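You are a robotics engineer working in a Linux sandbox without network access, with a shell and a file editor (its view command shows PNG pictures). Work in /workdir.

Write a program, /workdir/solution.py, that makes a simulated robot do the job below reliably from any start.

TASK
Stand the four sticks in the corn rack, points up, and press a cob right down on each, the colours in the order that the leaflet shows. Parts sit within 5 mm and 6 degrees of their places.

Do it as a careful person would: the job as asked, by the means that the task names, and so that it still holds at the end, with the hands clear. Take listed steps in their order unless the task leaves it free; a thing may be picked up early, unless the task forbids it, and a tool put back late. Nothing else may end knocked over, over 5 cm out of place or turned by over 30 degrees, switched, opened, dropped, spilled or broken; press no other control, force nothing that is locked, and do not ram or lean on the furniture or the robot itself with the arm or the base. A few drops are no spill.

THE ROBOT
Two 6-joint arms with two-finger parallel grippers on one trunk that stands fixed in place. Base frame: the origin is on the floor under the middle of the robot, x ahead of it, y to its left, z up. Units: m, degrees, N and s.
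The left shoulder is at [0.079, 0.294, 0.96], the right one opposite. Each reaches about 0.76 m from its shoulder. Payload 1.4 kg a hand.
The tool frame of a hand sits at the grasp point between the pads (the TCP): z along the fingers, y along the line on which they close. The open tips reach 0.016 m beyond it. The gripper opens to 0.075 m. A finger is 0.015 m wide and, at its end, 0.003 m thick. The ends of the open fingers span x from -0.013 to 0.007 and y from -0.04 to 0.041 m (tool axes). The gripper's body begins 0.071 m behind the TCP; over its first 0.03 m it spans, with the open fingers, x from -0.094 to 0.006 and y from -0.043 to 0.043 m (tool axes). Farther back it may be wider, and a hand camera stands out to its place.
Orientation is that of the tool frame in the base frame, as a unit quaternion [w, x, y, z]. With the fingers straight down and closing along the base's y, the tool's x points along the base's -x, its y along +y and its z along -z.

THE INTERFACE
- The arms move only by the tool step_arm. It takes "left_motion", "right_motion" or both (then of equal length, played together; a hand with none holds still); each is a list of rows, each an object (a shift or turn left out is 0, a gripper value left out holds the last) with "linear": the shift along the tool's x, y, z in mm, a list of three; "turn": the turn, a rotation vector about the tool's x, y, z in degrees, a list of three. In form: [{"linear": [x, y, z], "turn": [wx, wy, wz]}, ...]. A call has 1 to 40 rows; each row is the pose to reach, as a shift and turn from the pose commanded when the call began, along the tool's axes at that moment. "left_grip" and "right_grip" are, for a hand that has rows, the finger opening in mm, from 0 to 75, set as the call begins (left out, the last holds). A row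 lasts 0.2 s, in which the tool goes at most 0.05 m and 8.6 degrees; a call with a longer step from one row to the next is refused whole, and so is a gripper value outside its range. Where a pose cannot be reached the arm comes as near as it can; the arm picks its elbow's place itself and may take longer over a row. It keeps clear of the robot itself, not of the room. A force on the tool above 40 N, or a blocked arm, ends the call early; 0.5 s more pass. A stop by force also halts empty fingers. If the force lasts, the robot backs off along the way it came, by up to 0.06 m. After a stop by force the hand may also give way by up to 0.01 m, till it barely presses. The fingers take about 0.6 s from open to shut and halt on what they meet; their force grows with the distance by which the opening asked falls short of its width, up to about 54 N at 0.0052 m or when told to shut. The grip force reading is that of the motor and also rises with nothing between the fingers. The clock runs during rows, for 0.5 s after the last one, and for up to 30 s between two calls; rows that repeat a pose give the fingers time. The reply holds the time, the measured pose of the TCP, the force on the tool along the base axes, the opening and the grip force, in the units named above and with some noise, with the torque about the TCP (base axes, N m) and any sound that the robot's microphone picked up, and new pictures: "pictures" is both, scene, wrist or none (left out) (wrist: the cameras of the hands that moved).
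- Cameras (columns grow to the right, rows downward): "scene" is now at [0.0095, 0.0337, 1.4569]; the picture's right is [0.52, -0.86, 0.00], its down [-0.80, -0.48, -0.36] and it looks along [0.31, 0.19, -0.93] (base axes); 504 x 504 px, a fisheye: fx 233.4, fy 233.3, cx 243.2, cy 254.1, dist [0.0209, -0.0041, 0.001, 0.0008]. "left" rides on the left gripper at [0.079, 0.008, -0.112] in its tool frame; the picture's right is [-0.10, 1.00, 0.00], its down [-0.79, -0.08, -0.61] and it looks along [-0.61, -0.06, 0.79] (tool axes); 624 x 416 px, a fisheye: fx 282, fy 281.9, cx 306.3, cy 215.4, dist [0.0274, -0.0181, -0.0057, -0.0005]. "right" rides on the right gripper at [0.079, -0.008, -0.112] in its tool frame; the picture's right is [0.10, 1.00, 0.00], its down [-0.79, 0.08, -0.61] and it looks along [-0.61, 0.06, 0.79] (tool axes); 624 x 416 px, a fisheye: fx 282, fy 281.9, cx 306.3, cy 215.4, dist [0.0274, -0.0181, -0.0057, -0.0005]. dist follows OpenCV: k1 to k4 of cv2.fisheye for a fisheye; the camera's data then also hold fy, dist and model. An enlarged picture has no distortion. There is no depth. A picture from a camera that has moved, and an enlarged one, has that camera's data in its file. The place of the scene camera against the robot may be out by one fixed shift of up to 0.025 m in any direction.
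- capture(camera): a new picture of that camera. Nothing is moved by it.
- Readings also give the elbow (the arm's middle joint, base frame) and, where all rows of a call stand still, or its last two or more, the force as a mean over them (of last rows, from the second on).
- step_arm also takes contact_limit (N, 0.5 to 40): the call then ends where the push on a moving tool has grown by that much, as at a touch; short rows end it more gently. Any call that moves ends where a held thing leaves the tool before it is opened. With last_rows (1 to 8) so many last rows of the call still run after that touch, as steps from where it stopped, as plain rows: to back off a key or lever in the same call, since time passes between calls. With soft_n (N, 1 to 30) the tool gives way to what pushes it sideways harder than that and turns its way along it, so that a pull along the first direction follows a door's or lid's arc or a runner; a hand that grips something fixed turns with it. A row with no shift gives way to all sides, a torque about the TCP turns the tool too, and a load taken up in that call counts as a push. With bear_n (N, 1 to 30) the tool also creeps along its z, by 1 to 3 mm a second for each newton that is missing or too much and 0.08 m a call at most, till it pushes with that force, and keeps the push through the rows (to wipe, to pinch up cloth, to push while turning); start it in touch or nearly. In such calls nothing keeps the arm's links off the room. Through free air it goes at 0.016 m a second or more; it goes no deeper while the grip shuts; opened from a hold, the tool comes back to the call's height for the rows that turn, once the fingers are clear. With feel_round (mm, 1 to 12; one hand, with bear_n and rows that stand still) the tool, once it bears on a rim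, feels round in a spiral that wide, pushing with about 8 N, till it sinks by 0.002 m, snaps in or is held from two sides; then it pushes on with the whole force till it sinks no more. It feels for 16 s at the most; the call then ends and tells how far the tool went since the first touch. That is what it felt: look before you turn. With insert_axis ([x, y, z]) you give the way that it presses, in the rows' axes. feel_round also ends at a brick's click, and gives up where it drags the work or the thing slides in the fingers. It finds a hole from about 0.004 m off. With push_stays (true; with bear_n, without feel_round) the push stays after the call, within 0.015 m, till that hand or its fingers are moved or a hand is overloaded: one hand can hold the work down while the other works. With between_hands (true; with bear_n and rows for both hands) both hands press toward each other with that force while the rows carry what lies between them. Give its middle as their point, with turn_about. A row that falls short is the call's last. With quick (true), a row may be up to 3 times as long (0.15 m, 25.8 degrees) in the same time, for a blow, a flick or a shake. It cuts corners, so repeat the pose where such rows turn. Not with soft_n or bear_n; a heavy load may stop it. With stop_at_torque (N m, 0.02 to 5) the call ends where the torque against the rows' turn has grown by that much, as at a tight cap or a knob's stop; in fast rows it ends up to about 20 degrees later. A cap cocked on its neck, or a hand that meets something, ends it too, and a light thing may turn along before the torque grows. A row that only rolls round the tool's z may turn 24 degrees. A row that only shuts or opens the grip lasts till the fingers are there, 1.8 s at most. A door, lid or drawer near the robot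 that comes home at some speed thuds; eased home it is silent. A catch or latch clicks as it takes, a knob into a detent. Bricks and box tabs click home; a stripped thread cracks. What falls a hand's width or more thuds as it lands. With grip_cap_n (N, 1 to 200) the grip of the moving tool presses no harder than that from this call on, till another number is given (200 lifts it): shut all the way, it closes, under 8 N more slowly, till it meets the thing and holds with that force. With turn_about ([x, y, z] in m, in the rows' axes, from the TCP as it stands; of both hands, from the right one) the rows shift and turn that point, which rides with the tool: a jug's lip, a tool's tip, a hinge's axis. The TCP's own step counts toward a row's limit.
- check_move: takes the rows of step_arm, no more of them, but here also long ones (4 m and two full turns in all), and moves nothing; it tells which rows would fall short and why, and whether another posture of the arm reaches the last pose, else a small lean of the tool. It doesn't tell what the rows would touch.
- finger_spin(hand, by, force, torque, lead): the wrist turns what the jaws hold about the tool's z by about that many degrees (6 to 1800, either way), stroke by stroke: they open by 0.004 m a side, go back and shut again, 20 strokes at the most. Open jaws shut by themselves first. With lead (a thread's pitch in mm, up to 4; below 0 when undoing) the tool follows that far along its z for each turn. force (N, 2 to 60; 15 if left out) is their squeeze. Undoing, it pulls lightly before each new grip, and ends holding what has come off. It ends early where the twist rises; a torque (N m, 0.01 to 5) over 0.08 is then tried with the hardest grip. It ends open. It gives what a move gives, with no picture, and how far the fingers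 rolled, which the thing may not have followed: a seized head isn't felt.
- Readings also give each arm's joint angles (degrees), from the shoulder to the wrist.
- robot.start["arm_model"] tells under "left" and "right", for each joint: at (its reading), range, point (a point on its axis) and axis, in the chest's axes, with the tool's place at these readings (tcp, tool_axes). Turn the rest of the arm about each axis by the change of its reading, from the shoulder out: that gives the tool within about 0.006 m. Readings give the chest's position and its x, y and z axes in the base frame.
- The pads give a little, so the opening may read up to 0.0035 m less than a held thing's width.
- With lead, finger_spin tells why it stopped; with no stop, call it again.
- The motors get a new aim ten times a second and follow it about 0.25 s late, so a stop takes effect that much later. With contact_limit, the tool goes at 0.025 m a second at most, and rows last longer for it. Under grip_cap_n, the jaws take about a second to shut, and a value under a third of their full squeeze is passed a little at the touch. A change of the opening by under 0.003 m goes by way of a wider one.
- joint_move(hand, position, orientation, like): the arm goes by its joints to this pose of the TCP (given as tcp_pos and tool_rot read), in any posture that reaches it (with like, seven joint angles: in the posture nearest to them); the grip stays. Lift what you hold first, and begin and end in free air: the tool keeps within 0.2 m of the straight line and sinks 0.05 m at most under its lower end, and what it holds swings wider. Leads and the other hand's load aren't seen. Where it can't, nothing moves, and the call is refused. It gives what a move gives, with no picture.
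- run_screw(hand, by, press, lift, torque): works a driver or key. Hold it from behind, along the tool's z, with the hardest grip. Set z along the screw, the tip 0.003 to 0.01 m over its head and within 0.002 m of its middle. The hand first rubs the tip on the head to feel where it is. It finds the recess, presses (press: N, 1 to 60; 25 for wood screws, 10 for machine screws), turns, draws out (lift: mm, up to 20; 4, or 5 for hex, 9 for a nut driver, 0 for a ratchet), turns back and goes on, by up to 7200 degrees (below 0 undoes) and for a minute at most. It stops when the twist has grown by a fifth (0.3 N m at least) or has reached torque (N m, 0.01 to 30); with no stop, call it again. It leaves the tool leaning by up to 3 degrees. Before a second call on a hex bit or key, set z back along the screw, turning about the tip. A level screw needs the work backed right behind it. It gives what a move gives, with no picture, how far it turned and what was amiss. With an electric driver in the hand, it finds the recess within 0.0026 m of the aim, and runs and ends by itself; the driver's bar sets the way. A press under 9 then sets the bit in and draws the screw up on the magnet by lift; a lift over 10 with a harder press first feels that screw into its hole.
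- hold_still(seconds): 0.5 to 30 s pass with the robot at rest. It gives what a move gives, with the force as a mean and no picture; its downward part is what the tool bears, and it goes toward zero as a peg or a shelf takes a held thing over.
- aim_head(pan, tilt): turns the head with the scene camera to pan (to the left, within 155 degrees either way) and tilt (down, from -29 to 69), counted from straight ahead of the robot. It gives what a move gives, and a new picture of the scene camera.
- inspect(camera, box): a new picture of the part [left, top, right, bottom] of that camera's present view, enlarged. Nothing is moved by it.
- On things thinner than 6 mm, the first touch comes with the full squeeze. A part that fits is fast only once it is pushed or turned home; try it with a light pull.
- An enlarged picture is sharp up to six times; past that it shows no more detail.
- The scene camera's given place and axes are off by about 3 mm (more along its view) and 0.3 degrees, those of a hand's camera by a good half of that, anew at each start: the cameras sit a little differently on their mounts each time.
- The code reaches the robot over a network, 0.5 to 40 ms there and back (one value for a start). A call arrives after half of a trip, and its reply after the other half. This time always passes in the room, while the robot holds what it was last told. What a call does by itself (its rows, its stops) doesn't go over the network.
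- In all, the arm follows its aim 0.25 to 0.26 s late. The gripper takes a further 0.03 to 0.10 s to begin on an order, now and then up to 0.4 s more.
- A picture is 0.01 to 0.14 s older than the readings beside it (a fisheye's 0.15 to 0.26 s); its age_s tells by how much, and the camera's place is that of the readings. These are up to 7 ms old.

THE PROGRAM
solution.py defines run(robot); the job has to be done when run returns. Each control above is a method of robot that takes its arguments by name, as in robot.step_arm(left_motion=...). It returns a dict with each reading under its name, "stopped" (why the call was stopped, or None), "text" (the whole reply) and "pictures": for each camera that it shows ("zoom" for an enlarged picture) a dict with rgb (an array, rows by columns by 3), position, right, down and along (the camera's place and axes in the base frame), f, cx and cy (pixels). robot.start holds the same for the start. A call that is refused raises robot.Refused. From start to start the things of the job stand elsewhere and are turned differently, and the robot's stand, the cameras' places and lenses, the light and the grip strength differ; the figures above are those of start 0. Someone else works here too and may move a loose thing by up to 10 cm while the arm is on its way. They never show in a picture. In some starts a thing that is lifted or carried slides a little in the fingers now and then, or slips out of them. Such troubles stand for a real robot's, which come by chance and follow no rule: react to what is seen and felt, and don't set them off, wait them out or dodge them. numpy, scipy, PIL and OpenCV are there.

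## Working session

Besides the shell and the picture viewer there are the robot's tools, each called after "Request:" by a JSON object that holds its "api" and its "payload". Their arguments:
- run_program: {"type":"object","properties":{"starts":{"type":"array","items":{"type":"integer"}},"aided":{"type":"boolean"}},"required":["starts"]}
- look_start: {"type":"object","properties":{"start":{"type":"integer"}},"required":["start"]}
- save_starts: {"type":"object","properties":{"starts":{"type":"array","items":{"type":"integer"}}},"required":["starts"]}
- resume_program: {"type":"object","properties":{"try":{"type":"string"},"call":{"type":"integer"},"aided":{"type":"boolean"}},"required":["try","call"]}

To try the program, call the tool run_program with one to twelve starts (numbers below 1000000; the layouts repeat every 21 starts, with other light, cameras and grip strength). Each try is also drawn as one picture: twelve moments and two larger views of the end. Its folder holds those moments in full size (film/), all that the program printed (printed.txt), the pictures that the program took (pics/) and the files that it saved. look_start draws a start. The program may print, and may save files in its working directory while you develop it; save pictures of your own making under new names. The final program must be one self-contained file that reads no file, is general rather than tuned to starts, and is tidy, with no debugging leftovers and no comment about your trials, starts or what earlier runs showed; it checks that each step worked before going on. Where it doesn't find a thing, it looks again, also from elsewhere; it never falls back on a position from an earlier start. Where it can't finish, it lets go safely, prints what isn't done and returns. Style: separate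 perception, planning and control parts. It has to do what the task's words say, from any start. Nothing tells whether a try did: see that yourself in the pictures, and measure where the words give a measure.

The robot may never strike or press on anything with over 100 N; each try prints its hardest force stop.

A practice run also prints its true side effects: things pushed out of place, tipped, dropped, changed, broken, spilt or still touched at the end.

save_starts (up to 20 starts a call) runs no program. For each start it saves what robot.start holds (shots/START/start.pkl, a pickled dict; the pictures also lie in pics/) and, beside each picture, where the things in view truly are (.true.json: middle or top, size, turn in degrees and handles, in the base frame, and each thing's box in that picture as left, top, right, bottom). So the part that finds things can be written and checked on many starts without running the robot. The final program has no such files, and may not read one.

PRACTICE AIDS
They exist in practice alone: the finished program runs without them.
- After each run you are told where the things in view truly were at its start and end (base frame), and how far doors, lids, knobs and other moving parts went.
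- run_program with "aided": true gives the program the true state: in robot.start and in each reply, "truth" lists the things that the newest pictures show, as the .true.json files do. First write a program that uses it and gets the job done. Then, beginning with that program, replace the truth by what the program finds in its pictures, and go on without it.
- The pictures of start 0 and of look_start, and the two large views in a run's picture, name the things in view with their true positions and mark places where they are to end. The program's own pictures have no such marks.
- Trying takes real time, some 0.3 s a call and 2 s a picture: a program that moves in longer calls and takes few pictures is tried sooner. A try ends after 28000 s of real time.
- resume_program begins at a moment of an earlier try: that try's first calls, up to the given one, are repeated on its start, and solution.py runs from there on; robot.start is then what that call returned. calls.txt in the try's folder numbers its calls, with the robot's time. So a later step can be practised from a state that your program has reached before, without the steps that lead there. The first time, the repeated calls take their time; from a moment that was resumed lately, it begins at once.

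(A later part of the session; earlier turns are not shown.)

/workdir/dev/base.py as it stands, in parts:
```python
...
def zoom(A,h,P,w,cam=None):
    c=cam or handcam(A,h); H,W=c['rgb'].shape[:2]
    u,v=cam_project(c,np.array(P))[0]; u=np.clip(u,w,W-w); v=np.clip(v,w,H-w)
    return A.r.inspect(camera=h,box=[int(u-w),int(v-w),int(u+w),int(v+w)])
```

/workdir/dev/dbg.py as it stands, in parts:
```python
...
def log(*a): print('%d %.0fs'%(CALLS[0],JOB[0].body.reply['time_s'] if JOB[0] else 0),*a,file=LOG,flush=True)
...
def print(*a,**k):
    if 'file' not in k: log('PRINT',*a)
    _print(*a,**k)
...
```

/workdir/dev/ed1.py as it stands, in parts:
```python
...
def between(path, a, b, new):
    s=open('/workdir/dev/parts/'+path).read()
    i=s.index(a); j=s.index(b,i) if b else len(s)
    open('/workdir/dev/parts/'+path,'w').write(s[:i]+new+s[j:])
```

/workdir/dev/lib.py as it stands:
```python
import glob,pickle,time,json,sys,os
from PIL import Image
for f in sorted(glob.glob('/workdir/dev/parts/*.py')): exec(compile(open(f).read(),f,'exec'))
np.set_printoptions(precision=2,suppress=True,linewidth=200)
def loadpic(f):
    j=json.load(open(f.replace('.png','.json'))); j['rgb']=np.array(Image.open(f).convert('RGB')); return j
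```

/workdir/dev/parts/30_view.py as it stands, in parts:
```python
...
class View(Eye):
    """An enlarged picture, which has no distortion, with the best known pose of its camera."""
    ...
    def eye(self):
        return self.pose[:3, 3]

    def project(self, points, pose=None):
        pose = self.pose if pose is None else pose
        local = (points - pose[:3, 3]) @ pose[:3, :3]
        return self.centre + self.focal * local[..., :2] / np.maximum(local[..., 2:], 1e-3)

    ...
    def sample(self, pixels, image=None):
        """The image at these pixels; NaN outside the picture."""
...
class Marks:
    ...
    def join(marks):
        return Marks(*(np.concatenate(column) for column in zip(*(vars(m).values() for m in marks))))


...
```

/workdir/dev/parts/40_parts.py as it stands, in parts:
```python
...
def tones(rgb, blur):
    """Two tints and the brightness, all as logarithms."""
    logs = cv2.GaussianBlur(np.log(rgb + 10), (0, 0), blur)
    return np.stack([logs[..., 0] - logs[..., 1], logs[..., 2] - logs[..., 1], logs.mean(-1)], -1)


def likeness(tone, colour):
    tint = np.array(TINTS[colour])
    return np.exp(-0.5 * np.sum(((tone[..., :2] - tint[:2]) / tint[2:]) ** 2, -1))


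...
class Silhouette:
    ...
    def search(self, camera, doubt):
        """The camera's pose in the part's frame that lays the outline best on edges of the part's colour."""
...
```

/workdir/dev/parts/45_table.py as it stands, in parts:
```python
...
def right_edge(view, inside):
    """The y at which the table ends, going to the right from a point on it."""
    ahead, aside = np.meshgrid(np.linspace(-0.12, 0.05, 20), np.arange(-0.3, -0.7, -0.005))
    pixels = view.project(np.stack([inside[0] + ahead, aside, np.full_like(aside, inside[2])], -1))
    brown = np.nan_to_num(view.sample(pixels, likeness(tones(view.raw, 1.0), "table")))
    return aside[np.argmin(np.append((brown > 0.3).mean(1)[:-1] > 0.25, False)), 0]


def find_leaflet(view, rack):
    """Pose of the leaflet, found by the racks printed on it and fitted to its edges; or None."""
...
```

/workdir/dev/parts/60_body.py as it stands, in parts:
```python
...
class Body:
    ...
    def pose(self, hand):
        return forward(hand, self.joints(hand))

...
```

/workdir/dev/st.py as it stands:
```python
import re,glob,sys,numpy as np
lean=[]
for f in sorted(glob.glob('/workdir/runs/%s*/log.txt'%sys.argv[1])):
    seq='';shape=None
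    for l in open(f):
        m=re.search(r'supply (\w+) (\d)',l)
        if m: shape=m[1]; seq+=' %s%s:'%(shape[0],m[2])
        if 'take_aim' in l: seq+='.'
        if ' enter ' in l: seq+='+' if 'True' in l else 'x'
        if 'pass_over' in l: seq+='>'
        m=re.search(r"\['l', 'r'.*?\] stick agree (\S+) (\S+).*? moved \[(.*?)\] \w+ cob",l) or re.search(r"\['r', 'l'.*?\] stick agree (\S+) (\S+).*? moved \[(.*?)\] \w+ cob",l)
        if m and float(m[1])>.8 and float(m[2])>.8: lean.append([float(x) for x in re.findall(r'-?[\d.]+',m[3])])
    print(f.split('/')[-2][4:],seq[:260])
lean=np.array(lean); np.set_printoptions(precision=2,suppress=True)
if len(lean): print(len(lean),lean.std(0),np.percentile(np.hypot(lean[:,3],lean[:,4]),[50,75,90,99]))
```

```bash
cd /workdir/dev; cat > t_s.py <<'EOF'
exec(open('/workdir/dev/ld.py').read())
for d in sorted(glob.glob('/workdir/runs/034*')):
    fs=sorted(glob.glob(d+'/pics/*zoom.png'))
    if not fs: continue
    tr=[l for l in open(d+'/log.txt') if 'survey ->' in l]
    rack=np.array([0.582,0.124,0.74]) if not tr else np.array(tr[0].split('[')[1].split(']')[0].split(),float)/1000
    for f in fs[:5]:
        v=View('scene',loadpic(f),None)
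        if v.pose[1,2]<-0.45 and v.eye[2]>1.3:
            ahead, aside = np.meshgrid(np.linspace(-0.12, 0.05, 20), np.arange(-0.3, -0.7, -0.005))
            pixels = v.project(np.stack([rack[0] + ahead, aside, np.full_like(aside, rack[2])], -1))
            brown = np.nan_to_num(v.sample(pixels, likeness(tones(v.raw, 1.0), "table")))
            print(d[-3:],f[-12:],right_edge(v,rack),''.join(str(min(9,int(10*x))) for x in (brown>0.3).mean(1)))
EOF
python3 t_s.py
```

```text
(no output)
```

```bash
cd /workdir/dev; ls ../runs/034*/pics | head -30; cat ../runs/034_start133/pics/011_zoom.json | head -c 700
```

```text
../runs/034_start109/pics:
000_left.json
000_left.png
000_right.json
000_right.png
000_scene.json
000_scene.png
008_scene.json
008_scene.png
009_zoom.json
009_zoom.png
010_zoom.json
010_zoom.png
011_zoom.json
011_zoom.png
012_zoom.json
012_zoom.png
018_zoom.json
018_zoom.png
024_zoom.json
024_zoom.png
030_zoom.json
030_zoom.png
035_zoom.json
035_zoom.png
042_zoom.json
042_zoom.png
048_zoom.json
048_zoom.png
053_zoom.json
{"position": [0.0495, 0.0001, 1.4862], "right": [0.0015, -1.0, 0.0], "down": [-0.7435, -0.0011, -0.6687], "along": [0.6687, 0.001, -0.7435], "f": 668.1, "cx": -151.5, "cy": 126.9, "age_s": 0.189}
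```

```bash
cd /workdir/dev; sed -i 's/if v.pose\[1,2\]<-0.45 and v.eye\[2\]>1.3:/if f==fs[3]:/' t_s.py; python3 t_s.py
```

```text
109 012_zoom.png -0.4450000000000001 99999999999999999999999999999000000000000000000000000000000000000000000000000000
110 012_zoom.png -0.4500000000000001 33333333345567889999999999999900000000000000000000000000000000000000000000000000
123 011_zoom.png -0.5100000000000002 99999999999999999999999999999999999999999900000000000000000000000000000000000000
126 011_zoom.png -0.49500000000000016 99999999999999999999999999999999999999900000000000000000000000000000000000000000
127 012_zoom.png -0.4400000000000001 99999999999999999999997554440000000000000000000000000000000000000000000000000000
128 012_zoom.png -0.4200000000000001 99999999999999999765555400000000000000000000000000000000000000000000000000000000
131 012_zoom.png -0.3 22222234556788999999999999000000000000000000000000000000000000000000000000000000
132 012_zoom.png -0.5500000000000003 99999999999999999999999999999999999999999999999999000000000000000000000000000000
133 011_zoom.png -0.34 34545544211000000000000000000000000000000000000000000000000000000000000000000000
135 012_zoom.png -0.6500000000000004 99999999999999999999999999999999999999999999999999999999999999999999990000000000
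136 012_zoom.png -0.6000000000000003 98889899999999999999999999999999999999999999999999999999999900000000000000000000
138 012_zoom.png -0.5400000000000003 99999999999999999999999999999999999999999999999900000000000000000000000000000000
```

```bash
cd /workdir/dev; grep -n "PRINT" ../runs/034_start123/log.txt ../runs/034_start109/log.txt | cut -c1-200; n=$(grep -n "PRINT" ../runs/034_start123/log.txt | head -1 | cut -d: -f1); sed -n "$((n-16)),$((n+30))p" ../runs/034_start123/log.txt | cut -c1-230
```

```text
../runs/034_start123/log.txt:101:350 411s PRINT stick 3: the stick in the right hand cannot be made out
../runs/034_start123/log.txt:110:375 453s PRINT stick 3: the stick in the right hand cannot be made out
../runs/034_start109/log.txt:55:216 249s PRINT stick 2: the stick is not where it was
321 376s   find wood -> [[546, -120, 755], [566, -147, 755]]
321 376s   plan_pick ('right', array([-6.8,  0. , 45.5]), 'lean -12', 'open 26')
327 387s     fit021 rs m1.35 stick 0.94/240 0.98/110 [-3.1  1.8 -1.   0.  -0. ] views [-2.4 -0.3  0.2] [ 0.   0.1 -0. ]
327 387s     fit022 rs m1.18 stick 0.87/240 0.88/107 [-3.4 -1.8 10.3  0.   0.1] views [-2.3 -0.5  0.6] [-0.2 -0.2  0.1]
327 387s   look_again stick right -> 6.0 at [ 542.4 -117.4  758.5] rise 1
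327 387s pick_up stick .
332 393s   approach right [-0.2  0.1  2. ]
334 395s   reach right . -> [1.1 0.7 0.1] F [-5.4 -1.8  0.4]
335 396s   close_on right stick -> 0.0055
339 398s     fit023 r m0.48 stick 0.74/94 [-2.4 -0.   1.2  0.   0.9] views
339 398s     fit024 r m0.53 stick 0.78/101 [-26.8  -1.   33.4  -1.4  20.2] views
339 398s     fit025 r m0.63 stick 0.88/90 [-3.6  0.3 60.9 -0.8 12.7] views
339 398s pass_over right .
350 411s     fit026 rl m0.00 stick 0.00/0 0.00/240 [0. 0. 0. 0. 0.] views [0. 0. 0.] [0. 0. 0.]
350 411s     fit027 lr m0.31 stick 0.52/240 0.00/0 [ -0.8   0.3  -4.5  -0.1 -11.7] views [-0.6  0.4  0.4] [ 0.4 -0.7 -0. ]
350 411s     fit028 rl m0.33 stick 0.00/0 0.52/240 [ -0.5   0.2  -5.3  -0.1 -11.8] views [ 0.2 -0.5  0.1] [-0.5  0.1  0.2]
350 411s PRINT stick 3: the stick in the right hand cannot be made out
350 411s recover .
359 422s   take_stock . -> rack [740.8  79.6] -87.2 stick0 [-0.2  0.5 -0. ] stick1 [-0.2  0.7 -0.1]
359 422s search_table
365 422s supply stick 2 real 1038s
365 422s pass_over right .
375 453s     fit029 rl m0.29 stick 0.00/0 0.50/240 [ -2.   -0.   -1.6  -0.  -11.5] views [-0.1 -1.1 -0.5] [-0.8  0.9  0.3]
375 453s     fit030 lr m0.33 stick 0.50/240 0.00/0 [ -1.3  -0.4  -3.1   0.2 -11.7] views [-0.5  0.4 -0.1] [-0.3 -0.6 -0.1]
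375 453s     fit031 rl m0.32 stick 0.00/0 0.50/240 [ -1.1  -0.6  -3.7   0.4 -11.7] views [-0.3 -0.4  0. ] [-0.4  0.2 -0.2]
375 453s PRINT stick 3: the stick in the right hand cannot be made out
375 453s recover .
384 465s   take_stock . -> rack [740.8  79.6] -87.2 stick0 [-0.2  0.5 -0. ] stick1 [-0.1  0.7 -0. ]
384 465s search_table
390 465s lay_down right
401 497s supply stick 2 real 1171s
402 497s   find wood -> [[566, -147, 755], [487, -152, 758]]
402 497s   plan_pick ('right', array([-6.8,  0. , 45.5]), 'lean -12', 'open 26')
409 509s     fit032 rs m1.31 stick 1.00/240 0.99/122 [-2.7  1.6 -1.3 -0.  -0.1] views [-2.4 -0.4  0. ] [-0.1  0.   0. ]
409 509s     fit033 rs m1.14 stick 0.93/240 0.92/121 [-4.1 -2.2  9.2 -0.1  0.3] views [-2.2  0.3  0.8] [-0.   0.   0.1]
409 509s   look_again stick right -> 5.8 at [ 562.8 -144.8  758.4] rise 1
409 509s pick_up stick .
414 515s   approach right [-0.7 -1.1  0.6]
416 517s   reach right . -> [-0.   0.2  0.5] F [-5.3 -1.8  1.3]
417 518s   close_on right stick -> 0.0058
421 520s     fit034 r m0.49 stick 0.90/98 [-1.7  0.2 -0.2  0.1  0.5] views
421 520s pass_over right .
431 533s     fit035 rl m1.26 stick 0.98/101 0.96/215 [-1.1  0.5  0.7  0.   0.6] views [-0.4  1.2 -1.4] [ 2.   0.1 -0.2]
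436 539s   approach left [-1.   0.2 -0.6]
438 540s   reach left . -> [-0.7 -0.4 -1.8] F [-4.1  2.8 -0.1]
439 542s   close_on left stick -> 0.0053
446 546s     fit036 lr m1.28 stick 1.00/197 0.99/199 [ 0.7 -0.1 -0.6  0.1 -0.1] views [ 2.2 -0.2  0.9] [ 1.   1.3 -1.3]
```

```bash
cd /workdir/dev; python3 st.py 034_start135 | cut -c1-600; grep -n "supply\|pass_over\|enter\|lay_down" ../runs/034_start135/log.txt | cut -c1-100
```

```text
start135  s0:>.........+ s1:>>....x.....+ s2:>>....+ s3:>>....x......x....+ c0:>...+ c1:>...+ c2:...+ c3:>...+
8:94 90s supply stick 0 real 280s
19:113 131s pass_over right .
54:266 319s   enter left . -> True
59:282 336s supply stick 1 real 772s
70:301 359s pass_over right .
76:329 388s pass_over left .
96:413 482s   enter right . -> False
113:473 554s   enter right . -> True
118:489 572s supply stick 2 real 1196s
129:511 599s pass_over right .
135:536 625s pass_over left .
155:620 724s   enter right . -> True
160:636 741s supply stick 3 real 1513s
171:662 771s pass_over right .
177:689 798s pass_over left .
197:777 903s   enter right . -> False
217:848 989s   enter right . -> False
231:893 1044s   enter right . -> True
236:909 1060s supply cob 0 real 2133s
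247:931 1086s pass_over right .
264:1002 1175s   enter left . -> True
271:1018 1193s supply cob 1 real 2341s
282:1047 1222s pass_over left .
299:1110 1300s   enter right . -> True
306:1126 1320s supply cob 2 real 2553s
328:1194 1406s   enter right . -> True
335:1210 1426s supply cob 3 real 2737s
348:1236 1455s pass_over left .
365:1304 1536s   enter right . -> True
```

```bash
cd /workdir/dev; cat stack.py; python3 stack.py 034_start123:21 034_start123:23 034_start123:25 034_start123:26 034_start123:29
```

```text
import sys,glob
from PIL import Image
# stack.py run:fit ...
ims=[Image.open(glob.glob('/workdir/runs/*%s/fit%03d.jpg'%(a.split(':')[0],int(a.split(':')[1])))[-1] if 0 else sorted(glob.glob('/workdir/runs/*%s/fit%03d.jpg'%(a.split(':')[0],int(a.split(':')[1]))))[-1]) for a in sys.argv[1:]]
W=Image.new('RGB',(1560,2080)); x=y=0
for im in ims:
    if x+im.width>1560: x=0; y+=520
    W.paste(im,(x,y)); x+=im.width
W.crop((0,0,1560,y+520)).save('/workdir/pics/m1.png')
```

View /workdir/pics/m1.png

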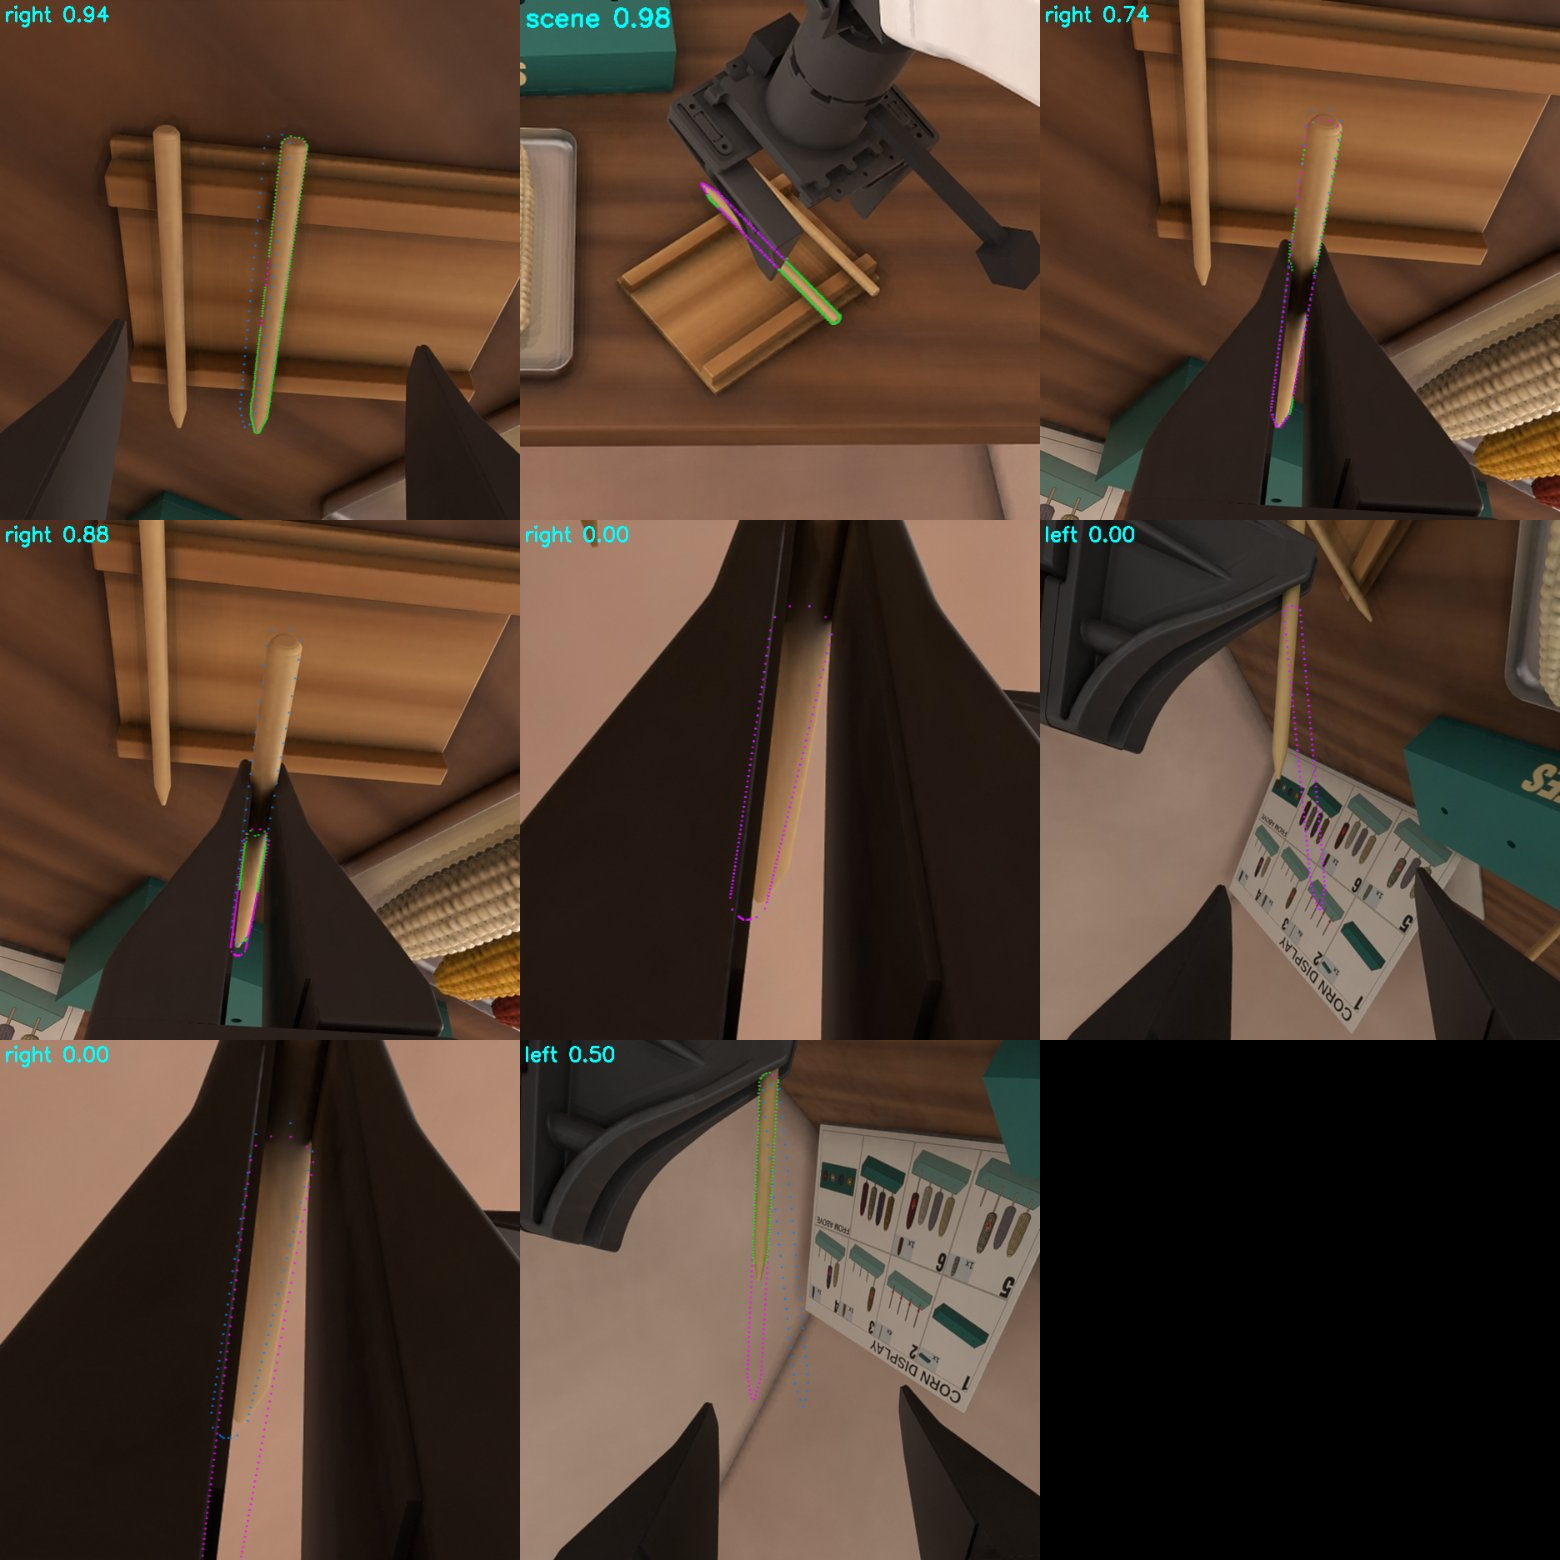

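```bash
cd /workdir/dev; sed -n 46,66p ../runs/034_start109/log.txt | cut -c1-230; echo; sed -n 19,54p ../runs/034_start135/log.txt | cut -c1-200
```

```text
209 238s supply stick 1 real 585s
210 238s   find wood -> [[549, -124, 753], [541, -157, 752], [531, -190, 751]]
210 238s   plan_pick ('right', array([-6.4,  0. , 44.2]), 'lean -24', 'open 26')
216 249s     fit010 rs m0.41 stick 0.89/240 0.00/0 [ 0.2 -0.4 -3.4 -0.3  0.2] views [-0.   0.3  0.4] [0. 0. 0.]
216 249s     fit011 rs m0.36 stick 0.85/240 0.00/0 [ 2.1 -0.3  8.  -0.3 -0.6] views [-0.1  0.8  1. ] [0. 0. 0.]
216 249s     fit012 rs m0.37 stick 0.89/240 0.00/0 [-0.5 -0.7  5.4 -0.9 16.8] views [-0.1  0.6 -1.1] [0. 0. 0.]
216 249s     fit013 rs m0.39 stick 0.86/240 0.00/0 [17.2 -0.5 18.  -0.6 -4.1] views [ 0.   0.4 -1.4] [0. 0. 0.]
216 249s     fit014 rs m0.33 stick 0.83/240 0.00/0 [ 35.2  -1.2   5.4  -0.8 -16.1] views [-0.1  1.  -0.5] [0. 0. 0.]
216 249s     fit015 rs m0.53 stick 0.76/240 0.00/0 [  9.7  -0.9 -12.3  -1.2  -8.5] views [ 0.3 -0.3 -0.8] [0. 0. 0.]
216 249s PRINT stick 2: the stick is not where it was
216 249s recover .
225 260s     fit016 s* m0.00 stick 0.00/164 [0. 0. 0. 0. 0.] views
225 260s   take_stock . -> rack [697.  163.4] 269.5 stick0 [0.  0.3 0.1]
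225 260s search_table
231 260s supply stick 1 real 698s
232 260s   find wood -> [[541, -157, 752], [531, -190, 751], [551, -124, 752]]
232 260s   plan_pick ('right', array([-6.4,  0. , 44.2]), 'lean -24', 'open 26')
238 292s     fit017 rs m0.50 stick 0.97/240 0.00/0 [-1.6 -0.4 -4.4 -0.3  0.6] views [-0.1  0.2  0.7] [0. 0. 0.]
238 292s     fit018 rs m0.44 stick 0.93/240 0.00/0 [ 1.2 -0.3  8.9 -0.3 -0.9] views [-0.2  0.7  1.2] [0. 0. 0.]
238 292s   look_again stick right -> 5.4 at [ 536.5 -156.   753. ] rise 1
238 292s pick_up stick .

113 131s pass_over right .
123 146s     fit004 rl m1.46 stick 0.98/93 0.96/214 [-0.1  0.1  0.8  0.1  0.7] views [-1.2 -0.2 -2. ] [ 1.3  1.5 -0.6]
132 158s   approach left [-2.9  0.4 -3.2] [ 1.6 -1.2  0.7] [-0.7  1.  -0.1]
134 159s   reach left . -> [-2.4  0.2 -4.2] F [-3.1  3.1 -0.1]
135 160s   close_on left stick -> 0.0047
142 165s     fit005 lr m1.50 stick 0.99/199 1.00/202 [0.9 1.6 0.4 0.  0.1] views [2.  0.6 0.6] [ 0.7  0.5 -1.7]
142 165s set_in left 0 stick .
157 181s     fit006 lr* m1.58 stick 0.99/197 0.99/202 [ 0.1 -1.3 -1.2 -0.3  0. ] views [1.3 0.6 1.8] [-2.2 -1.3 -1.6]
157 181s   take_aim left 0 . . False -> offset [-1.7 -0.3 21.7] tilt 0.6 doubt 3.62 grip [ -0.4  -2.8 112.7] 
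165 194s   approach left [-1.3  1.  -1.4] [ 2.  -1.   7.1] [-0.3 -0.5 -3.5] [-1.9 -0.6 -5. ]
169 196s     fit007 lr* m1.55 stick 1.00/199 0.98/205 [ 0.3 -0.4  0.6  0.  -0.1] views [1.4 0.6 0.9] [-2.1 -1.3 -1.6]
169 196s   take_aim left 0 . . False -> offset [ 0.5  1.6 14.4] tilt 0.2 doubt 3.61 grip [ -0.4  -2.4 112.1] 
173 203s   approach left [ 0.5 -1.   3.1] [ 0.3 -0.3  0.7]
178 206s     fit008 lr*s* m2.25 stick 1.00/199 0.98/204 0.99/161 [ 0.4  0.8 -0.3  0.1 -0.1] views [-1.5  1.5  1.6] [-2.1 -1.2 -1.8] [-0.7  0.3  0.1]
178 206s   take_aim left 0 . . False -> offset [-2.6 -2.   9.3] tilt 0.1 doubt 0.54 grip [ -0.5  -2.9 112.5] 
186 220s   approach left [-1.4  2.1 -5.9] [2.  0.7 5.2] [-0.9  0.8 -2.3] [ 1.3 -0.8  2.7]
191 222s     fit009 l*r*s* m2.17 stick 0.99/199 0.97/205 1.00/160 [ 0.2  0.1  0.4 -0.1  0. ] views [-2.7  1.3  1.6] [-1.8 -0.9 -2. ] [ 0.4 -0.3 -0.1]
191 222s   take_aim left 0 . . False -> offset [-1.8 -0.5  3.9] tilt 0.5 doubt 0.27 grip [ -0.5  -3.3 112. ] 
199 236s   approach left [-2.2  1.  -6.8] [ 1.3 -0.4  4.9] [-1.5 -0.9 -3.4] [ 1.3 -0.7  4.8]
204 238s     fit010 l*r*s* m2.18 stick 1.00/191 0.93/197 0.99/158 [ 0.6  0.1  1.3  0.  -0.1] views [-1.3  1.9  1.2] [-1.5 -1.1 -1.8] [ 0.3 -0.3 -0.1]
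204 238s   take_aim left 0 . . False -> offset [-0.1  2.1  3.7] tilt 0.4 doubt 0.27 grip [ -0.7  -3.3 110.7] 
212 254s   approach left [ 0.4 -2.8 -0.2] [-0.6  1.6  0.9] [0.8 1.5 4.1] [ 1.1  0.6 -1.4]
217 256s     fit011 l*r*s* m2.21 stick 1.00/196 0.98/202 1.00/154 [ 0.4  1.  -0.8  0.1 -0.1] views [-2.8  0.6  2.1] [-1.5 -1.2 -2.1] [ 0.4  0.2 -0.1]
217 256s   take_aim left 0 . . False -> offset [-1.7 -2.1  6.1] tilt 0.3 doubt 0.27 grip [ -0.6  -4.1 111.5] 
225 270s   approach left [-1.5 -0.2 -2.5] [ 1.1 -1.3 -0.9] [-2.   0.7 -3.9] [ 1.  -0.   7.4]
230 273s     fit012 lrs m2.28 stick 1.00/183 0.98/190 1.00/140 [ 0.2 -1.1 -0.  -0.   0. ] views [-1.3 -0.1  0.6] [-1.5 -0.  -1.4] [-0.6 -0.   0. ]
230 273s   take_aim left 0 . . False -> offset [ 2.   1.  -2.2] tilt 0.3 doubt 3.67 grip [ -0.6  -3.1 111.5] 
241 290s   approach left [ 0.1 -1.2 -2.3] [ 0.1  1.4 -1.2] [-0.5 -0.3 -3.2] [-0.7 -0.5 -1.3]
246 292s     fit013 lr*s* m2.27 stick 0.99/197 1.00/197 1.00/158 [-0.2 -0.1 -0.4 -0.1  0.1] views [-1.9  1.1  1.4] [-0.2 -1.8 -0.6] [-0.1  0.3 -0. ]
246 292s   take_aim left 0 . . False -> offset [-0.  -0.7 11.7] tilt 0.2 doubt 1.10 grip [ -0.2  -3.2 111.9] 
257 310s   approach left [-0.6  1.2 -2.6] [1.4 0.4 3.3] [-0.8  1.1 -1.5] [-1.3  0.7 -4. ]
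262 312s     fit014 lr*s* m2.24 stick 0.99/198 0.96/207 1.00/160 [0.2 0.4 0.  0.  0.1] views [-2.7  1.4  1.2] [ 0.1 -0.7 -1.5] [-0.1  0.5  0. ]
262 312s   take_aim left 0 . . False -> offset [-0.9 -0.2 11.2] tilt 0.2 doubt 0.44 grip [ -0.7  -3.5 111.9] 
264 317s   dip left . . -> [-1.1 -0.  -0.1]
266 319s   feed left [  0.   0. -12.] short [-0.4 -0.1  0.4] F [ 2.  -1.2  2.4] [ -0.6   0.2 -12.5]
266 319s   enter left . -> True
```

```bash
cd /workdir/dev; sed -n 183,232p ../runs/034_start135/log.txt | cut -c1-200
```

```text
720 828s set_in right 3 stick .
735 849s     fit049 r*l* m1.44 stick 0.98/145 0.85/152 [ 0.8  0.2 -0.1  0.2 -0.4] views [ 2.9 -0.1 -0.1] [ 1.5  0.4 -0.8]
735 849s   take_aim right 3 . . False -> offset [-7.3  2.8 18.8] tilt 0.6 doubt 0.38 grip [-1.9 -0.4 76.2] 
743 862s   approach right [-0.1 -2.1  0.5] [-0.5  0.3  2.2] [1.5 0.8 3.9] [-1.4  0.2 -3.9]
747 865s     fit050 r*l* m1.41 stick 0.99/142 0.86/153 [ 0.4 -0.5 -0.1  0.1 -0. ] views [ 2.8  0.2 -0. ] [ 1.3  0.1 -0.9]
747 865s   take_aim right 3 . . False -> offset [ 0.7 -1.1 10.3] tilt 0.1 doubt 0.35 grip [-2.2 -0.1 76.3] 
755 878s   approach right [1.1 1.7 3.5] [-1.1 -0.5 -1.7] [ 1.1 -0.7 -0.6] [-2.1 -1.  -2.8]
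759 880s     fit051 r*l* m1.40 stick 0.97/143 0.86/154 [ 0.2 -0.3 -0.   0.   0.1] views [ 2.6  0.4 -0.3] [ 1.1  0.2 -1. ]
759 880s   take_aim right 3 . . False -> offset [1.1 0.7 9.3] tilt 0.4 doubt 0.35 grip [-2.3 -0.4 76.3] 
767 894s   approach right [1.8 0.4 3.6] [ 0.  -0.3 -0.9] [-1.4 -0.6 -2. ] [-0.1  0.2  1.2]
771 896s     fit052 r*l* m1.40 stick 0.96/142 0.86/154 [ 0.3 -0.5  0.1  0.1  0.1] views [ 3.   0.2 -0.5] [ 1.   0.1 -0.7]
771 896s   take_aim right 3 . . False -> offset [ 0.1 -0.3  4.7] tilt 0.1 doubt 0.34 grip [-2.5 -0.2 76.2] 
773 900s   dip right . . -> [-0.5 -0.7  0.8]
775 902s   feed right [ -0.  -0. -12.] short [-0.9 -0.2 -9.3] F [-0.5  0.9  4.5] [ 0.8 -0.4 -1.9]
777 903s   enter right . -> False
782 905s     fit053 r*l* m1.41 stick 0.97/143 0.84/154 [-0.7 -0.6 -0.3 -0.1  0.2] views [ 2.3 -1.  -0. ] [ 1.   0.  -0.6]
782 905s   take_aim right 3 . . True -> offset [-1.7 -0.8  1.6] tilt 1.2 doubt 0.33 grip [-1.9 -0.3 76.6] 
790 918s   approach right [-1.2 -1.  -0.9] [0.6 0.8 3.3] [-1.   0.4 -1. ] [1.3 0.8 3. ]
794 921s     fit054 r*l* m1.43 stick 0.98/143 0.86/154 [ 0.6 -0.1  0.6  0.   0.1] views [ 1.6  0.2 -0.5] [ 0.8 -0.1 -0.6]
794 921s   take_aim right 3 . . True -> offset [-0.9 -1.3  5.2] tilt 0.3 doubt 0.33 grip [-2.4 -0.5 76. ] 
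802 934s   approach right [0.8 0.1 1. ] [-0.2 -0.7 -1.3] [-2.5 -0.4 -4.6] [2.7 0.3 5.5]
806 936s     fit055 r*l* m1.36 stick 0.95/138 0.84/150 [-0.3 -0.1 -0.2  0.  -0. ] views [ 2.7  0.8 -0.3] [ 0.7 -0.  -0.3]
806 936s   take_aim right 3 . . True -> offset [-1.8  1.4  1.3] tilt 0.3 doubt 0.33 grip [-1.9 -0.7 76.2] 
814 950s   approach right [-0.7 -2.  -3.4] [1.5 0.1 1.5] [-1.6 -0.4 -4. ] [-1.1  0.3 -0.2]
818 952s     fit056 r*l* m1.40 stick 0.99/142 0.83/156 [ 0.3 -0.4  0.3  0.1 -0. ] views [ 2.3  0.2 -0. ] [ 0.4  0.1 -0.4]
818 952s   take_aim right 3 . . True -> offset [ 1.9 -1.3  6.1] tilt 0.2 doubt 0.34 grip [-2.2 -0.2 75.9] 
826 965s   approach right [1.  1.8 3.5] [0.6 0.5 0.9] [-1.4 -0.2 -3.2] [-0.7  0.4  0.1]
830 967s     fit057 r*l* m1.41 stick 0.99/142 0.84/156 [ 0.  -0.2 -0.5  0.1  0.1] views [1.7 0.4 0. ] [ 0.4  0.1 -0.7]
830 967s   take_aim right 3 . . True -> offset [ 0.8 -0.9  5.9] tilt 0.2 doubt 0.34 grip [-2.1 -0.3 76.4] 
838 980s   approach right [2.9 0.3 4.1] [-2.2 -1.  -5.8] [1.5 0.1 6.1] [-0.3  0.5  1. ]
842 983s     fit058 r*l* m1.40 stick 0.97/143 0.85/154 [ 0.4 -0.3  0.4  0.1  0.1] views [ 2.1  0.1 -0.5] [ 0.3 -0.  -0.5]
842 983s   take_aim right 3 . . True -> offset [ 0.3 -0.3  5.3] tilt 0.2 doubt 0.33 grip [-2.4 -0.3 76. ] 
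844 986s   dip right . . -> [1.1 0.6 3.3]
846 988s   feed right [  0.  -0. -12.] short [ 0.1  0.5 -7.2] F [-7.  -1.   3.7] [ 0.9  0.2 -1.4]
848 989s   enter right . -> False
853 991s     fit059 rl* m1.40 stick 0.98/143 0.85/156 [ 0.1 -0.3 -0.7  0.1  0. ] views [ 0.6 -1.6 -0.2] [ 0.3 -0.2 -0.2]
853 991s   take_aim right 3 . . True -> offset [-0.1 -2.7  0.6] tilt 1.0 doubt 3.54 grip [-2.3 -0.5 76.7] 
861 1005s   approach right [-0.9  0.6  1.9] [1.5 0.4 3.5] [-0.6  0.2 -0.6] [-0.9 -0.9 -1.4]
865 1007s     fit060 r*l* m1.44 stick 0.98/141 0.86/154 [-0.4 -0.3  0.6  0.2  0.2] views [2.6 0.3 0. ] [ 0.3  0.1 -0.8]
865 1007s   take_aim right 3 . . True -> offset [-0.8  2.4 13.1] tilt 0.3 doubt 0.36 grip [-2.  -0.1 76.1] 
873 1020s   approach right [ 1.8 -0.7  2.3] [-0.4 -0.6 -2.3] [-0.   1.   1.4] [-0.8  0.  -0.3]
877 1022s     fit061 r*l* m1.41 stick 0.97/143 0.85/155 [ 0.8  0.2  0.2  0.1 -0.1] views [ 2.4  0.3 -0.5] [ 0.2  0.  -0.7]
877 1022s   take_aim right 3 . . True -> offset [ 0.8 -1.2  6.7] tilt 0.1 doubt 0.34 grip [-2.5 -0.7 75.8] 
885 1036s   approach right [0.7 0.9 1.3] [-0.5  0.2 -0.2] [-0.2 -0.9 -1.7] [ 0.  -0.4 -0.9]
889 1038s     fit062 r*l* m1.41 stick 0.97/140 0.85/154 [-0.2 -0.5 -0.3  0.1  0.1] views [ 2.5  0.3 -0.4] [ 0.2 -0.  -0.6]
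889 1038s   take_aim right 3 . . True -> offset [-0.4 -0.6  6.9] tilt 0.1 doubt 0.34 grip [-2.4 -0.2 76.2] 
891 1042s   dip right . . -> [-0.2 -1.1 -1.2]
893 1044s   feed right [ -0.  -0. -12.] short [-0.2 -0.4 -0.2] F [-0.3  0.2  2.1] [ -0.4  -0.7 -13. ]
893 1044s   enter right . -> True
895 1046s   feed right [ -0.7   0.7 -25.1] short [-0.8  0.2 -0.3] F [0.6 0.3 1.9] 
```

```bash
cd /workdir/dev; cat > t_s.py <<'EOF'
import glob,re,numpy as np
R={'stick':[],'cob':[]}
for f in sorted(glob.glob('/workdir/runs/03[2-4]*/log.txt')):
    L=open(f).read().split('\n')
    for i,l in enumerate(L):
        if 'look_again' in l and 'fit' in L[i-1] and 'fit' in L[i-2] and 'fit' not in L[i-3]:
            w=[float(re.search(r' m([\d.]+)',x)[1])*float(re.search(r' ([\d.]+)/',x)[1])**.5 for x in L[i-2:i]]
            R['stick' if 'stick' in l else 'cob'].append((round(max(w)/max(min(w),1e-3),3),w[0]>w[1],f[14:26],L[i-2].split()[2]))
for k,v in R.items():
    v.sort(); print(k,len(v),sum(not x[1] for x in v)); print(*v[:10],sep='\n'); print([x for x in v if not x[1]])
EOF
python3 t_s.py
```

```text
stick 92 0
(1.082, True, '033_start109', 'fit001')
(1.085, True, '034_start131', 'fit011')
(1.117, True, '033_start110', 'fit021')
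(1.124, True, '033_start110', 'fit013')
(1.124, True, '034_start110', 'fit009')
(1.126, True, '033_start129', 'fit008')
(1.147, True, '033_start123', 'fit013')
(1.152, True, '033_start122', 'fit009')
(1.155, True, '034_start128', 'fit010')
(1.157, True, '033_start122', 'fit022')
[]
cob 89 0
(1.17, True, '033_start125', 'fit064')
(1.176, True, '034_start135', 'fit063')
(1.252, True, '033_start113', 'fit041')
(1.261, True, '033_start121', 'fit039')
(1.268, True, '033_start119', 'fit034')
(1.27, True, '033_start118', 'fit043')
(1.27, True, '033_start125', 'fit053')
(1.277, True, '034_start131', 'fit042')
(1.283, True, '034_start128', 'fit036')
(1.284, True, '033_start120', 'fit035')
[]
```

```bash
cd /workdir/dev; cp -r parts parts_v5; cat ed1.py | head -20; cat > e10.py <<'EOF'
from ed1 import *
between('parts/45_table.py','def right_edge(','def find_leaflet(','''def right_edge(view, table):
    """The y at which the table, and with it the free room, ends on the right; other things may hide much of it."""
    aside, ahead = np.meshgrid(np.arange(-0.38, -0.75, -0.005), np.linspace(0.42, 0.85, 40))
    pixels = view.project(np.stack([ahead, aside, np.full_like(aside, table)], -1))
    brown = np.nan_to_num(view.sample(pixels, likeness(tones(view.raw, 1.0), "table"))) > 0.3
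    brown = ndimage.binary_opening(brown, np.ones((1, 4)))
    return np.percentile(np.where(brown, aside, aside.max()).min(1), 20)


''')
EOF
python3 e10.py; cat > t_s.py <<'EOF'
exec(open('/workdir/dev/ld.py').read())
for d in sorted(glob.glob('/workdir/runs/03[34]*')):
    fs=sorted(glob.glob(d+'/pics/*zoom.png'))
    if not fs: continue
    for f in fs[3],fs[0]:
        view=View('scene',loadpic(f),None); table=0.74
        aside, ahead = np.meshgrid(np.arange(-0.38, -0.75, -0.005), np.linspace(0.42, 0.85, 40))
        pixels = view.project(np.stack([ahead, aside, np.full_like(aside, table)], -1))
        brown = np.nan_to_num(view.sample(pixels, likeness(tones(view.raw, 1.0), "table"))) > 0.3
        brown = ndimage.binary_opening(brown, np.ones((1, 4)))
        if f==fs[3]: print(d[-3:],'%.3f'%right_edge(view,0.74),(-100*np.where(brown, aside, aside.max()).min(1)).astype(int))
EOF
python3 t_s.py
```

```text
import re
def sub(path, old, new, count=1):
    s=open('/workdir/dev/parts/'+path).read()
    assert s.count(old)>=1, (path, old[:70])
    assert count!=1 or s.count(old)==1, (path, 'many', old[:70])
    open('/workdir/dev/parts/'+path,'w').write(s.replace(old,new))
def between(path, a, b, new):
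    s=open('/workdir/dev/parts/'+path).read()
    i=s.index(a); j=s.index(b,i) if b else len(s)
    open('/workdir/dev/parts/'+path,'w').write(s[:i]+new+s[j:])Traceback (most recent call last):
  File "/workdir/dev/e10.py", line 2, in <module>
    between('parts/45_table.py','def right_edge(','def find_leaflet(','''def right_edge(view, table):
    ~~~~~~~^^^^^^^^^^^^^^^^^^^^^^^^^^^^^^^^^^^^^^^^^^^^^^^^^^^^^^^^^^^^^^^^^^^^^^^^^^^^^^^^^^^^^^^^^^
        """The y at which the table, and with it the free room, ends on the right; other things may hide much of it."""
        ^^^^^^^^^^^^^^^^^^^^^^^^^^^^^^^^^^^^^^^^^^^^^^^^^^^^^^^^^^^^^^^^^^^^^^^^^^^^^^^^^^^^^^^^^^^^^^^^^^^^^^^^^^^^^^^
    ...<6 lines>...
    
    
    ''')
    ^^^^
  File "/workdir/dev/ed1.py", line 8, in between
    s=open('/workdir/dev/parts/'+path).read()
      ~~~~^^^^^^^^^^^^^^^^^^^^^^^^^^^^
FileNotFoundError: [Errno 2] No such file or directory: '/workdir/dev/parts/parts/45_table.py'
Traceback (most recent call last):
  File "/workdir/dev/t_s.py", line 11, in <module>
    if f==fs[3]: print(d[-3:],'%.3f'%right_edge(view,0.74),(-100*np.where(brown, aside, aside.max()).min(1)).astype(int))
                                     ~~~~~~~~~~^^^^^^^^^^^
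  File "/workdir/dev/parts/45_table.py", line 89, in right_edge
    pixels = view.project(np.stack([inside[0] + ahead, aside, np.full_like(aside, inside[2])], -1))
                                    ~~~~~~^^^
TypeError: 'float' object is not subscriptable
```

```bash
cd /workdir/dev; sed -i "s#'parts/45#'45#" e10.py; python3 e10.py; python3 t_s.py
```

```text
109 -0.440 [39 40 40 40 40 40 40 40 40 41 42 44 44 44 44 44 44 44 44 44 44 44 44 44 44 44 44 44 44 44 44 44 44 44 44 44 44 44 44 44]
110 -0.440 [40 40 40 40 40 41 41 41 41 41 41 41 42 44 44 44 44 44 44 44 44 44 44 44 44 44 44 44 44 44 44 44 44 44 44 44 44 44 44 44]
113 -0.440 [40 40 40 40 40 41 41 41 41 41 41 42 43 44 44 44 44 44 44 44 44 44 38 38 38 38 38 38 38 38 38 38 38 38 38 38 38 38 38 38]
118 -0.425 [38 38 38 38 38 38 38 38 38 38 38 38 39 42 42 42 42 42 42 42 42 42 42 42 42 42 42 42 42 42 42 42 42 42 42 42 42 42 42 42]
119 -0.440 [41 41 41 41 41 41 41 42 42 43 44 44 44 44 44 44 44 44 44 44 44 44 44 44 44 44 44 44 44 44 44 44 44 38 38 38 38 38 38 38]
120 -0.445 [41 42 42 42 42 42 42 42 42 43 44 44 44 44 44 44 44 44 44 44 44 44 44 44 44 44 44 44 44 44 44 44 44 44 44 44 44 44 44 44]
121 -0.415 [38 38 38 38 38 38 38 38 38 38 38 39 41 40 41 41 41 41 41 41 41 41 41 41 41 41 41 41 41 41 41 38 38 38 38 38 38 38 38 38]
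122 -0.510 [44 44 44 38 38 38 38 38 38 38 38 39 47 50 51 51 51 51 51 51 51 51 51 51 51 51 51 51 51 51 51 51 51 51 51 51 51 51 51 51]
123 -0.505 [43 50 43 43 43 44 44 44 44 44 45 46 50 50 50 50 50 50 50 50 50 50 50 50 50 50 50 50 50 50 50 50 50 50 50 50 50 50 50 50]
124 -0.515 [44 44 44 38 38 38 38 38 38 38 38 39 40 49 51 51 51 51 51 51 51 51 51 51 51 51 51 51 51 51 51 51 51 51 51 51 51 51 51 51]
125 -0.500 [49 50 50 42 42 43 43 43 43 43 44 47 50 50 50 50 50 50 50 50 50 50 50 50 50 50 50 50 50 50 50 50 50 50 50 50 50 50 50 50]
129 -0.475 [44 44 38 38 38 38 38 38 38 38 39 47 47 47 47 47 47 47 47 47 47 47 47 47 47 47 47 47 47 47 47 47 47 47 47 47 47 47 47 47]
109 -0.440 [39 40 40 40 40 40 40 40 40 41 42 44 44 44 44 44 44 44 44 44 44 44 44 44 44 44 44 44 44 44 44 44 44 44 44 44 44 44 44 44]
110 -0.440 [40 40 40 40 40 40 40 41 41 41 41 41 42 44 44 44 44 44 44 44 44 44 44 44 44 44 44 44 44 44 44 44 44 44 44 44 44 44 44 44]
123 -0.505 [43 50 43 43 43 43 44 44 44 44 45 46 50 50 50 50 50 50 50 50 50 50 50 50 50 50 50 50 50 50 50 50 50 50 50 50 50 50 50 50]
126 -0.490 [46 40 40 40 40 40 40 40 40 41 43 48 48 48 48 48 48 48 48 48 48 48 48 49 49 48 48 48 49 49 49 49 49 49 49 49 49 49 49 49]
127 -0.435 [39 39 40 40 40 40 40 40 40 41 41 41 41 42 43 43 43 43 43 43 43 43 43 43 43 43 43 43 43 43 43 43 43 43 43 43 43 43 43 43]
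128 -0.410 [38 38 38 38 38 38 38 38 38 38 38 39 41 41 41 41 41 41 41 41 41 41 41 41 41 41 41 41 41 38 38 38 38 38 38 38 38 38 38 38]
131 -0.425 [38 38 38 38 38 38 38 38 38 40 42 42 42 42 42 42 42 42 42 42 42 42 42 42 42 42 42 42 42 42 42 42 42 42 42 42 42 42 42 42]
132 -0.545 [49 49 42 42 42 43 43 43 43 44 45 53 54 54 54 54 54 54 54 54 54 54 54 54 54 54 54 54 54 54 54 54 54 54 54 54 55 55 55 55]
133 -0.380 [38 38 38 38 38 38 38 38 38 38 38 38 38 38 38 38 38 38 38 38 38 38 38 40 40 38 38 38 38 38 38 38 41 38 38 38 38 38 38 38]
135 -0.645 [49 49 49 42 42 42 43 43 43 43 44 45 53 57 58 64 64 64 64 64 64 64 64 64 64 64 64 64 64 64 64 64 64 64 64 64 64 64 64 64]
136 -0.590 [49 49 49 42 43 43 43 43 43 43 44 46 57 58 59 59 59 59 59 59 59 59 59 59 59 59 59 59 59 59 59 59 59 59 59 59 59 59 59 59]
138 -0.540 [47 47 48 48 48 41 41 41 41 41 41 41 42 44 51 53 54 54 54 53 53 54 54 53 54 54 54 54 53 54 54 54 53 54 54 54 54 54 54 54]
```

```bash
cd /workdir/dev; cat > t_s.py <<'EOF'
exec(open('/workdir/dev/ld.py').read())
for r in ('034_start133','034_start128','033_start113','034_start136'):
    d='/workdir/runs/'+r; f=sorted(glob.glob(d+'/pics/*zoom.png'))[3]
    view=View('scene',loadpic(f),None); table=0.74
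    aside=np.arange(-0.33,-0.47,-0.01)-(0.17 if '136' in r else 0)
    for x in (0.62,0.7):
        t=view.sample(view.project(np.stack([aside*0+x,aside,aside*0+table],-1)),tones(view.raw,1.0))
        print(r,x); print(t.T)
import json
f=glob.glob('/workdir/shots/*/pics/*scene.true.json'); print(len(f)); print([t['name'] for t in json.load(open(f[0]))] if f else '')
EOF
python3 t_s.py
```

```text
034_start133 0.62
[[ 0.32  0.33  0.32  0.3   0.29  0.31  0.31  0.3   0.31  0.3   0.11  0.1   0.09  0.09]
 [-0.3  -0.32 -0.31 -0.26 -0.26 -0.27 -0.27 -0.27 -0.28 -0.27 -0.06 -0.07 -0.07 -0.06]
 [ 4.29  4.26  4.28  4.31  4.3   4.29  4.29  4.29  4.22  4.13  4.33  4.92  5.12  5.23]]
034_start133 0.7
[[ 0.02  0.02  0.02  0.02  0.3   0.3   0.3   0.31  0.32  0.3   0.11  0.1   0.1   0.08]
 [-0.05 -0.05 -0.06 -0.05 -0.32 -0.33 -0.3  -0.31 -0.3  -0.28 -0.07 -0.07 -0.08 -0.08]
 [ 5.12  5.14  5.14  5.14  4.09  4.24  4.33  4.28  4.21  4.09  4.3   4.94  5.08  5.18]]
034_start128 0.62
[[ 0.4   0.37  0.38  0.36  0.38  0.39  0.37  0.38  0.37  0.18  0.16  0.17  0.16  0.16]
 [-0.38 -0.39 -0.35 -0.36 -0.39 -0.36 -0.37 -0.36 -0.36 -0.13 -0.12 -0.13 -0.13 -0.12]
 [ 4.01  4.02  4.04  4.05  4.02  4.03  4.03  3.97  3.86  4.07  4.61  4.81  4.9   4.93]]
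034_start128 0.7
[[ 0.1   0.11  0.11  0.11  0.11  0.11  0.38  0.38  0.37  0.17  0.16  0.17  0.16  0.16]
 [-0.14 -0.14 -0.14 -0.14 -0.14 -0.14 -0.37 -0.4  -0.39 -0.15 -0.12 -0.12 -0.12 -0.12]
 [ 4.95  4.94  4.93  4.92  4.93  4.93  3.74  3.76  3.7   3.91  4.54  4.8   4.89  4.91]]
033_start113 0.62
[[ 0.38  0.37  0.36  0.37  0.36  0.36  0.37  0.37  0.36  0.36  0.37  0.36  0.19  0.2 ]
 [-0.34 -0.36 -0.37 -0.36 -0.34 -0.34 -0.33 -0.35 -0.37 -0.32 -0.33 -0.33 -0.12 -0.14]
 [ 4.12  4.12  4.11  4.1   4.1   4.08  4.04  4.02  4.01  3.98  3.93  3.78  4.32  4.68]]
033_start113 0.7
[[-0.08  0.09  0.1   0.1   0.1   0.11  0.1   0.11  0.11  0.1   0.1   0.1   0.2   0.21]
 [-0.14 -0.11 -0.11 -0.11 -0.12 -0.12 -0.12 -0.12 -0.12 -0.13 -0.12 -0.12 -0.18 -0.17]
 [ 4.54  5.04  5.04  5.04  5.03  5.02  5.01  5.    4.99  4.99  4.99  4.94  4.02  4.35]]
034_start136 0.62
[[ 0.46  0.45  0.45  0.44  0.43  0.43  0.44  0.43  0.43  0.41  0.26  0.27  0.28  0.28]
 [-0.37 -0.4  -0.38 -0.38 -0.38 -0.39 -0.4  -0.38 -0.38 -0.37 -0.17 -0.2  -0.2  -0.2 ]
 [ 4.12  4.09  4.09  4.07  4.07  4.07  4.07  4.07  4.01  3.88  4.29  4.67  4.78  4.87]]
034_start136 0.7
[[ 0.46  0.46  0.45  0.44  0.45  0.46  0.46  0.45  0.45  0.44  0.25  0.26  0.27  0.27]
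 [-0.45 -0.44 -0.4  -0.39 -0.41 -0.4  -0.39 -0.4  -0.41 -0.38 -0.19 -0.19 -0.19 -0.2 ]
 [ 4.24  4.24  4.25  4.26  4.23  4.2   4.18  4.14  4.07  3.96  4.3   4.65  4.78  4.87]]
25Traceback (most recent call last):
  File "/workdir/dev/t_s.py", line 10, in <module>
    f=glob.glob('/workdir/shots/*/pics/*scene.true.json'); print(len(f)); print([t['name'] for t in json.load(open(f[0]))] if f else '')
                                                                                 ~^^^^^^^^
TypeError: string indices must be integers, not 'str'
```

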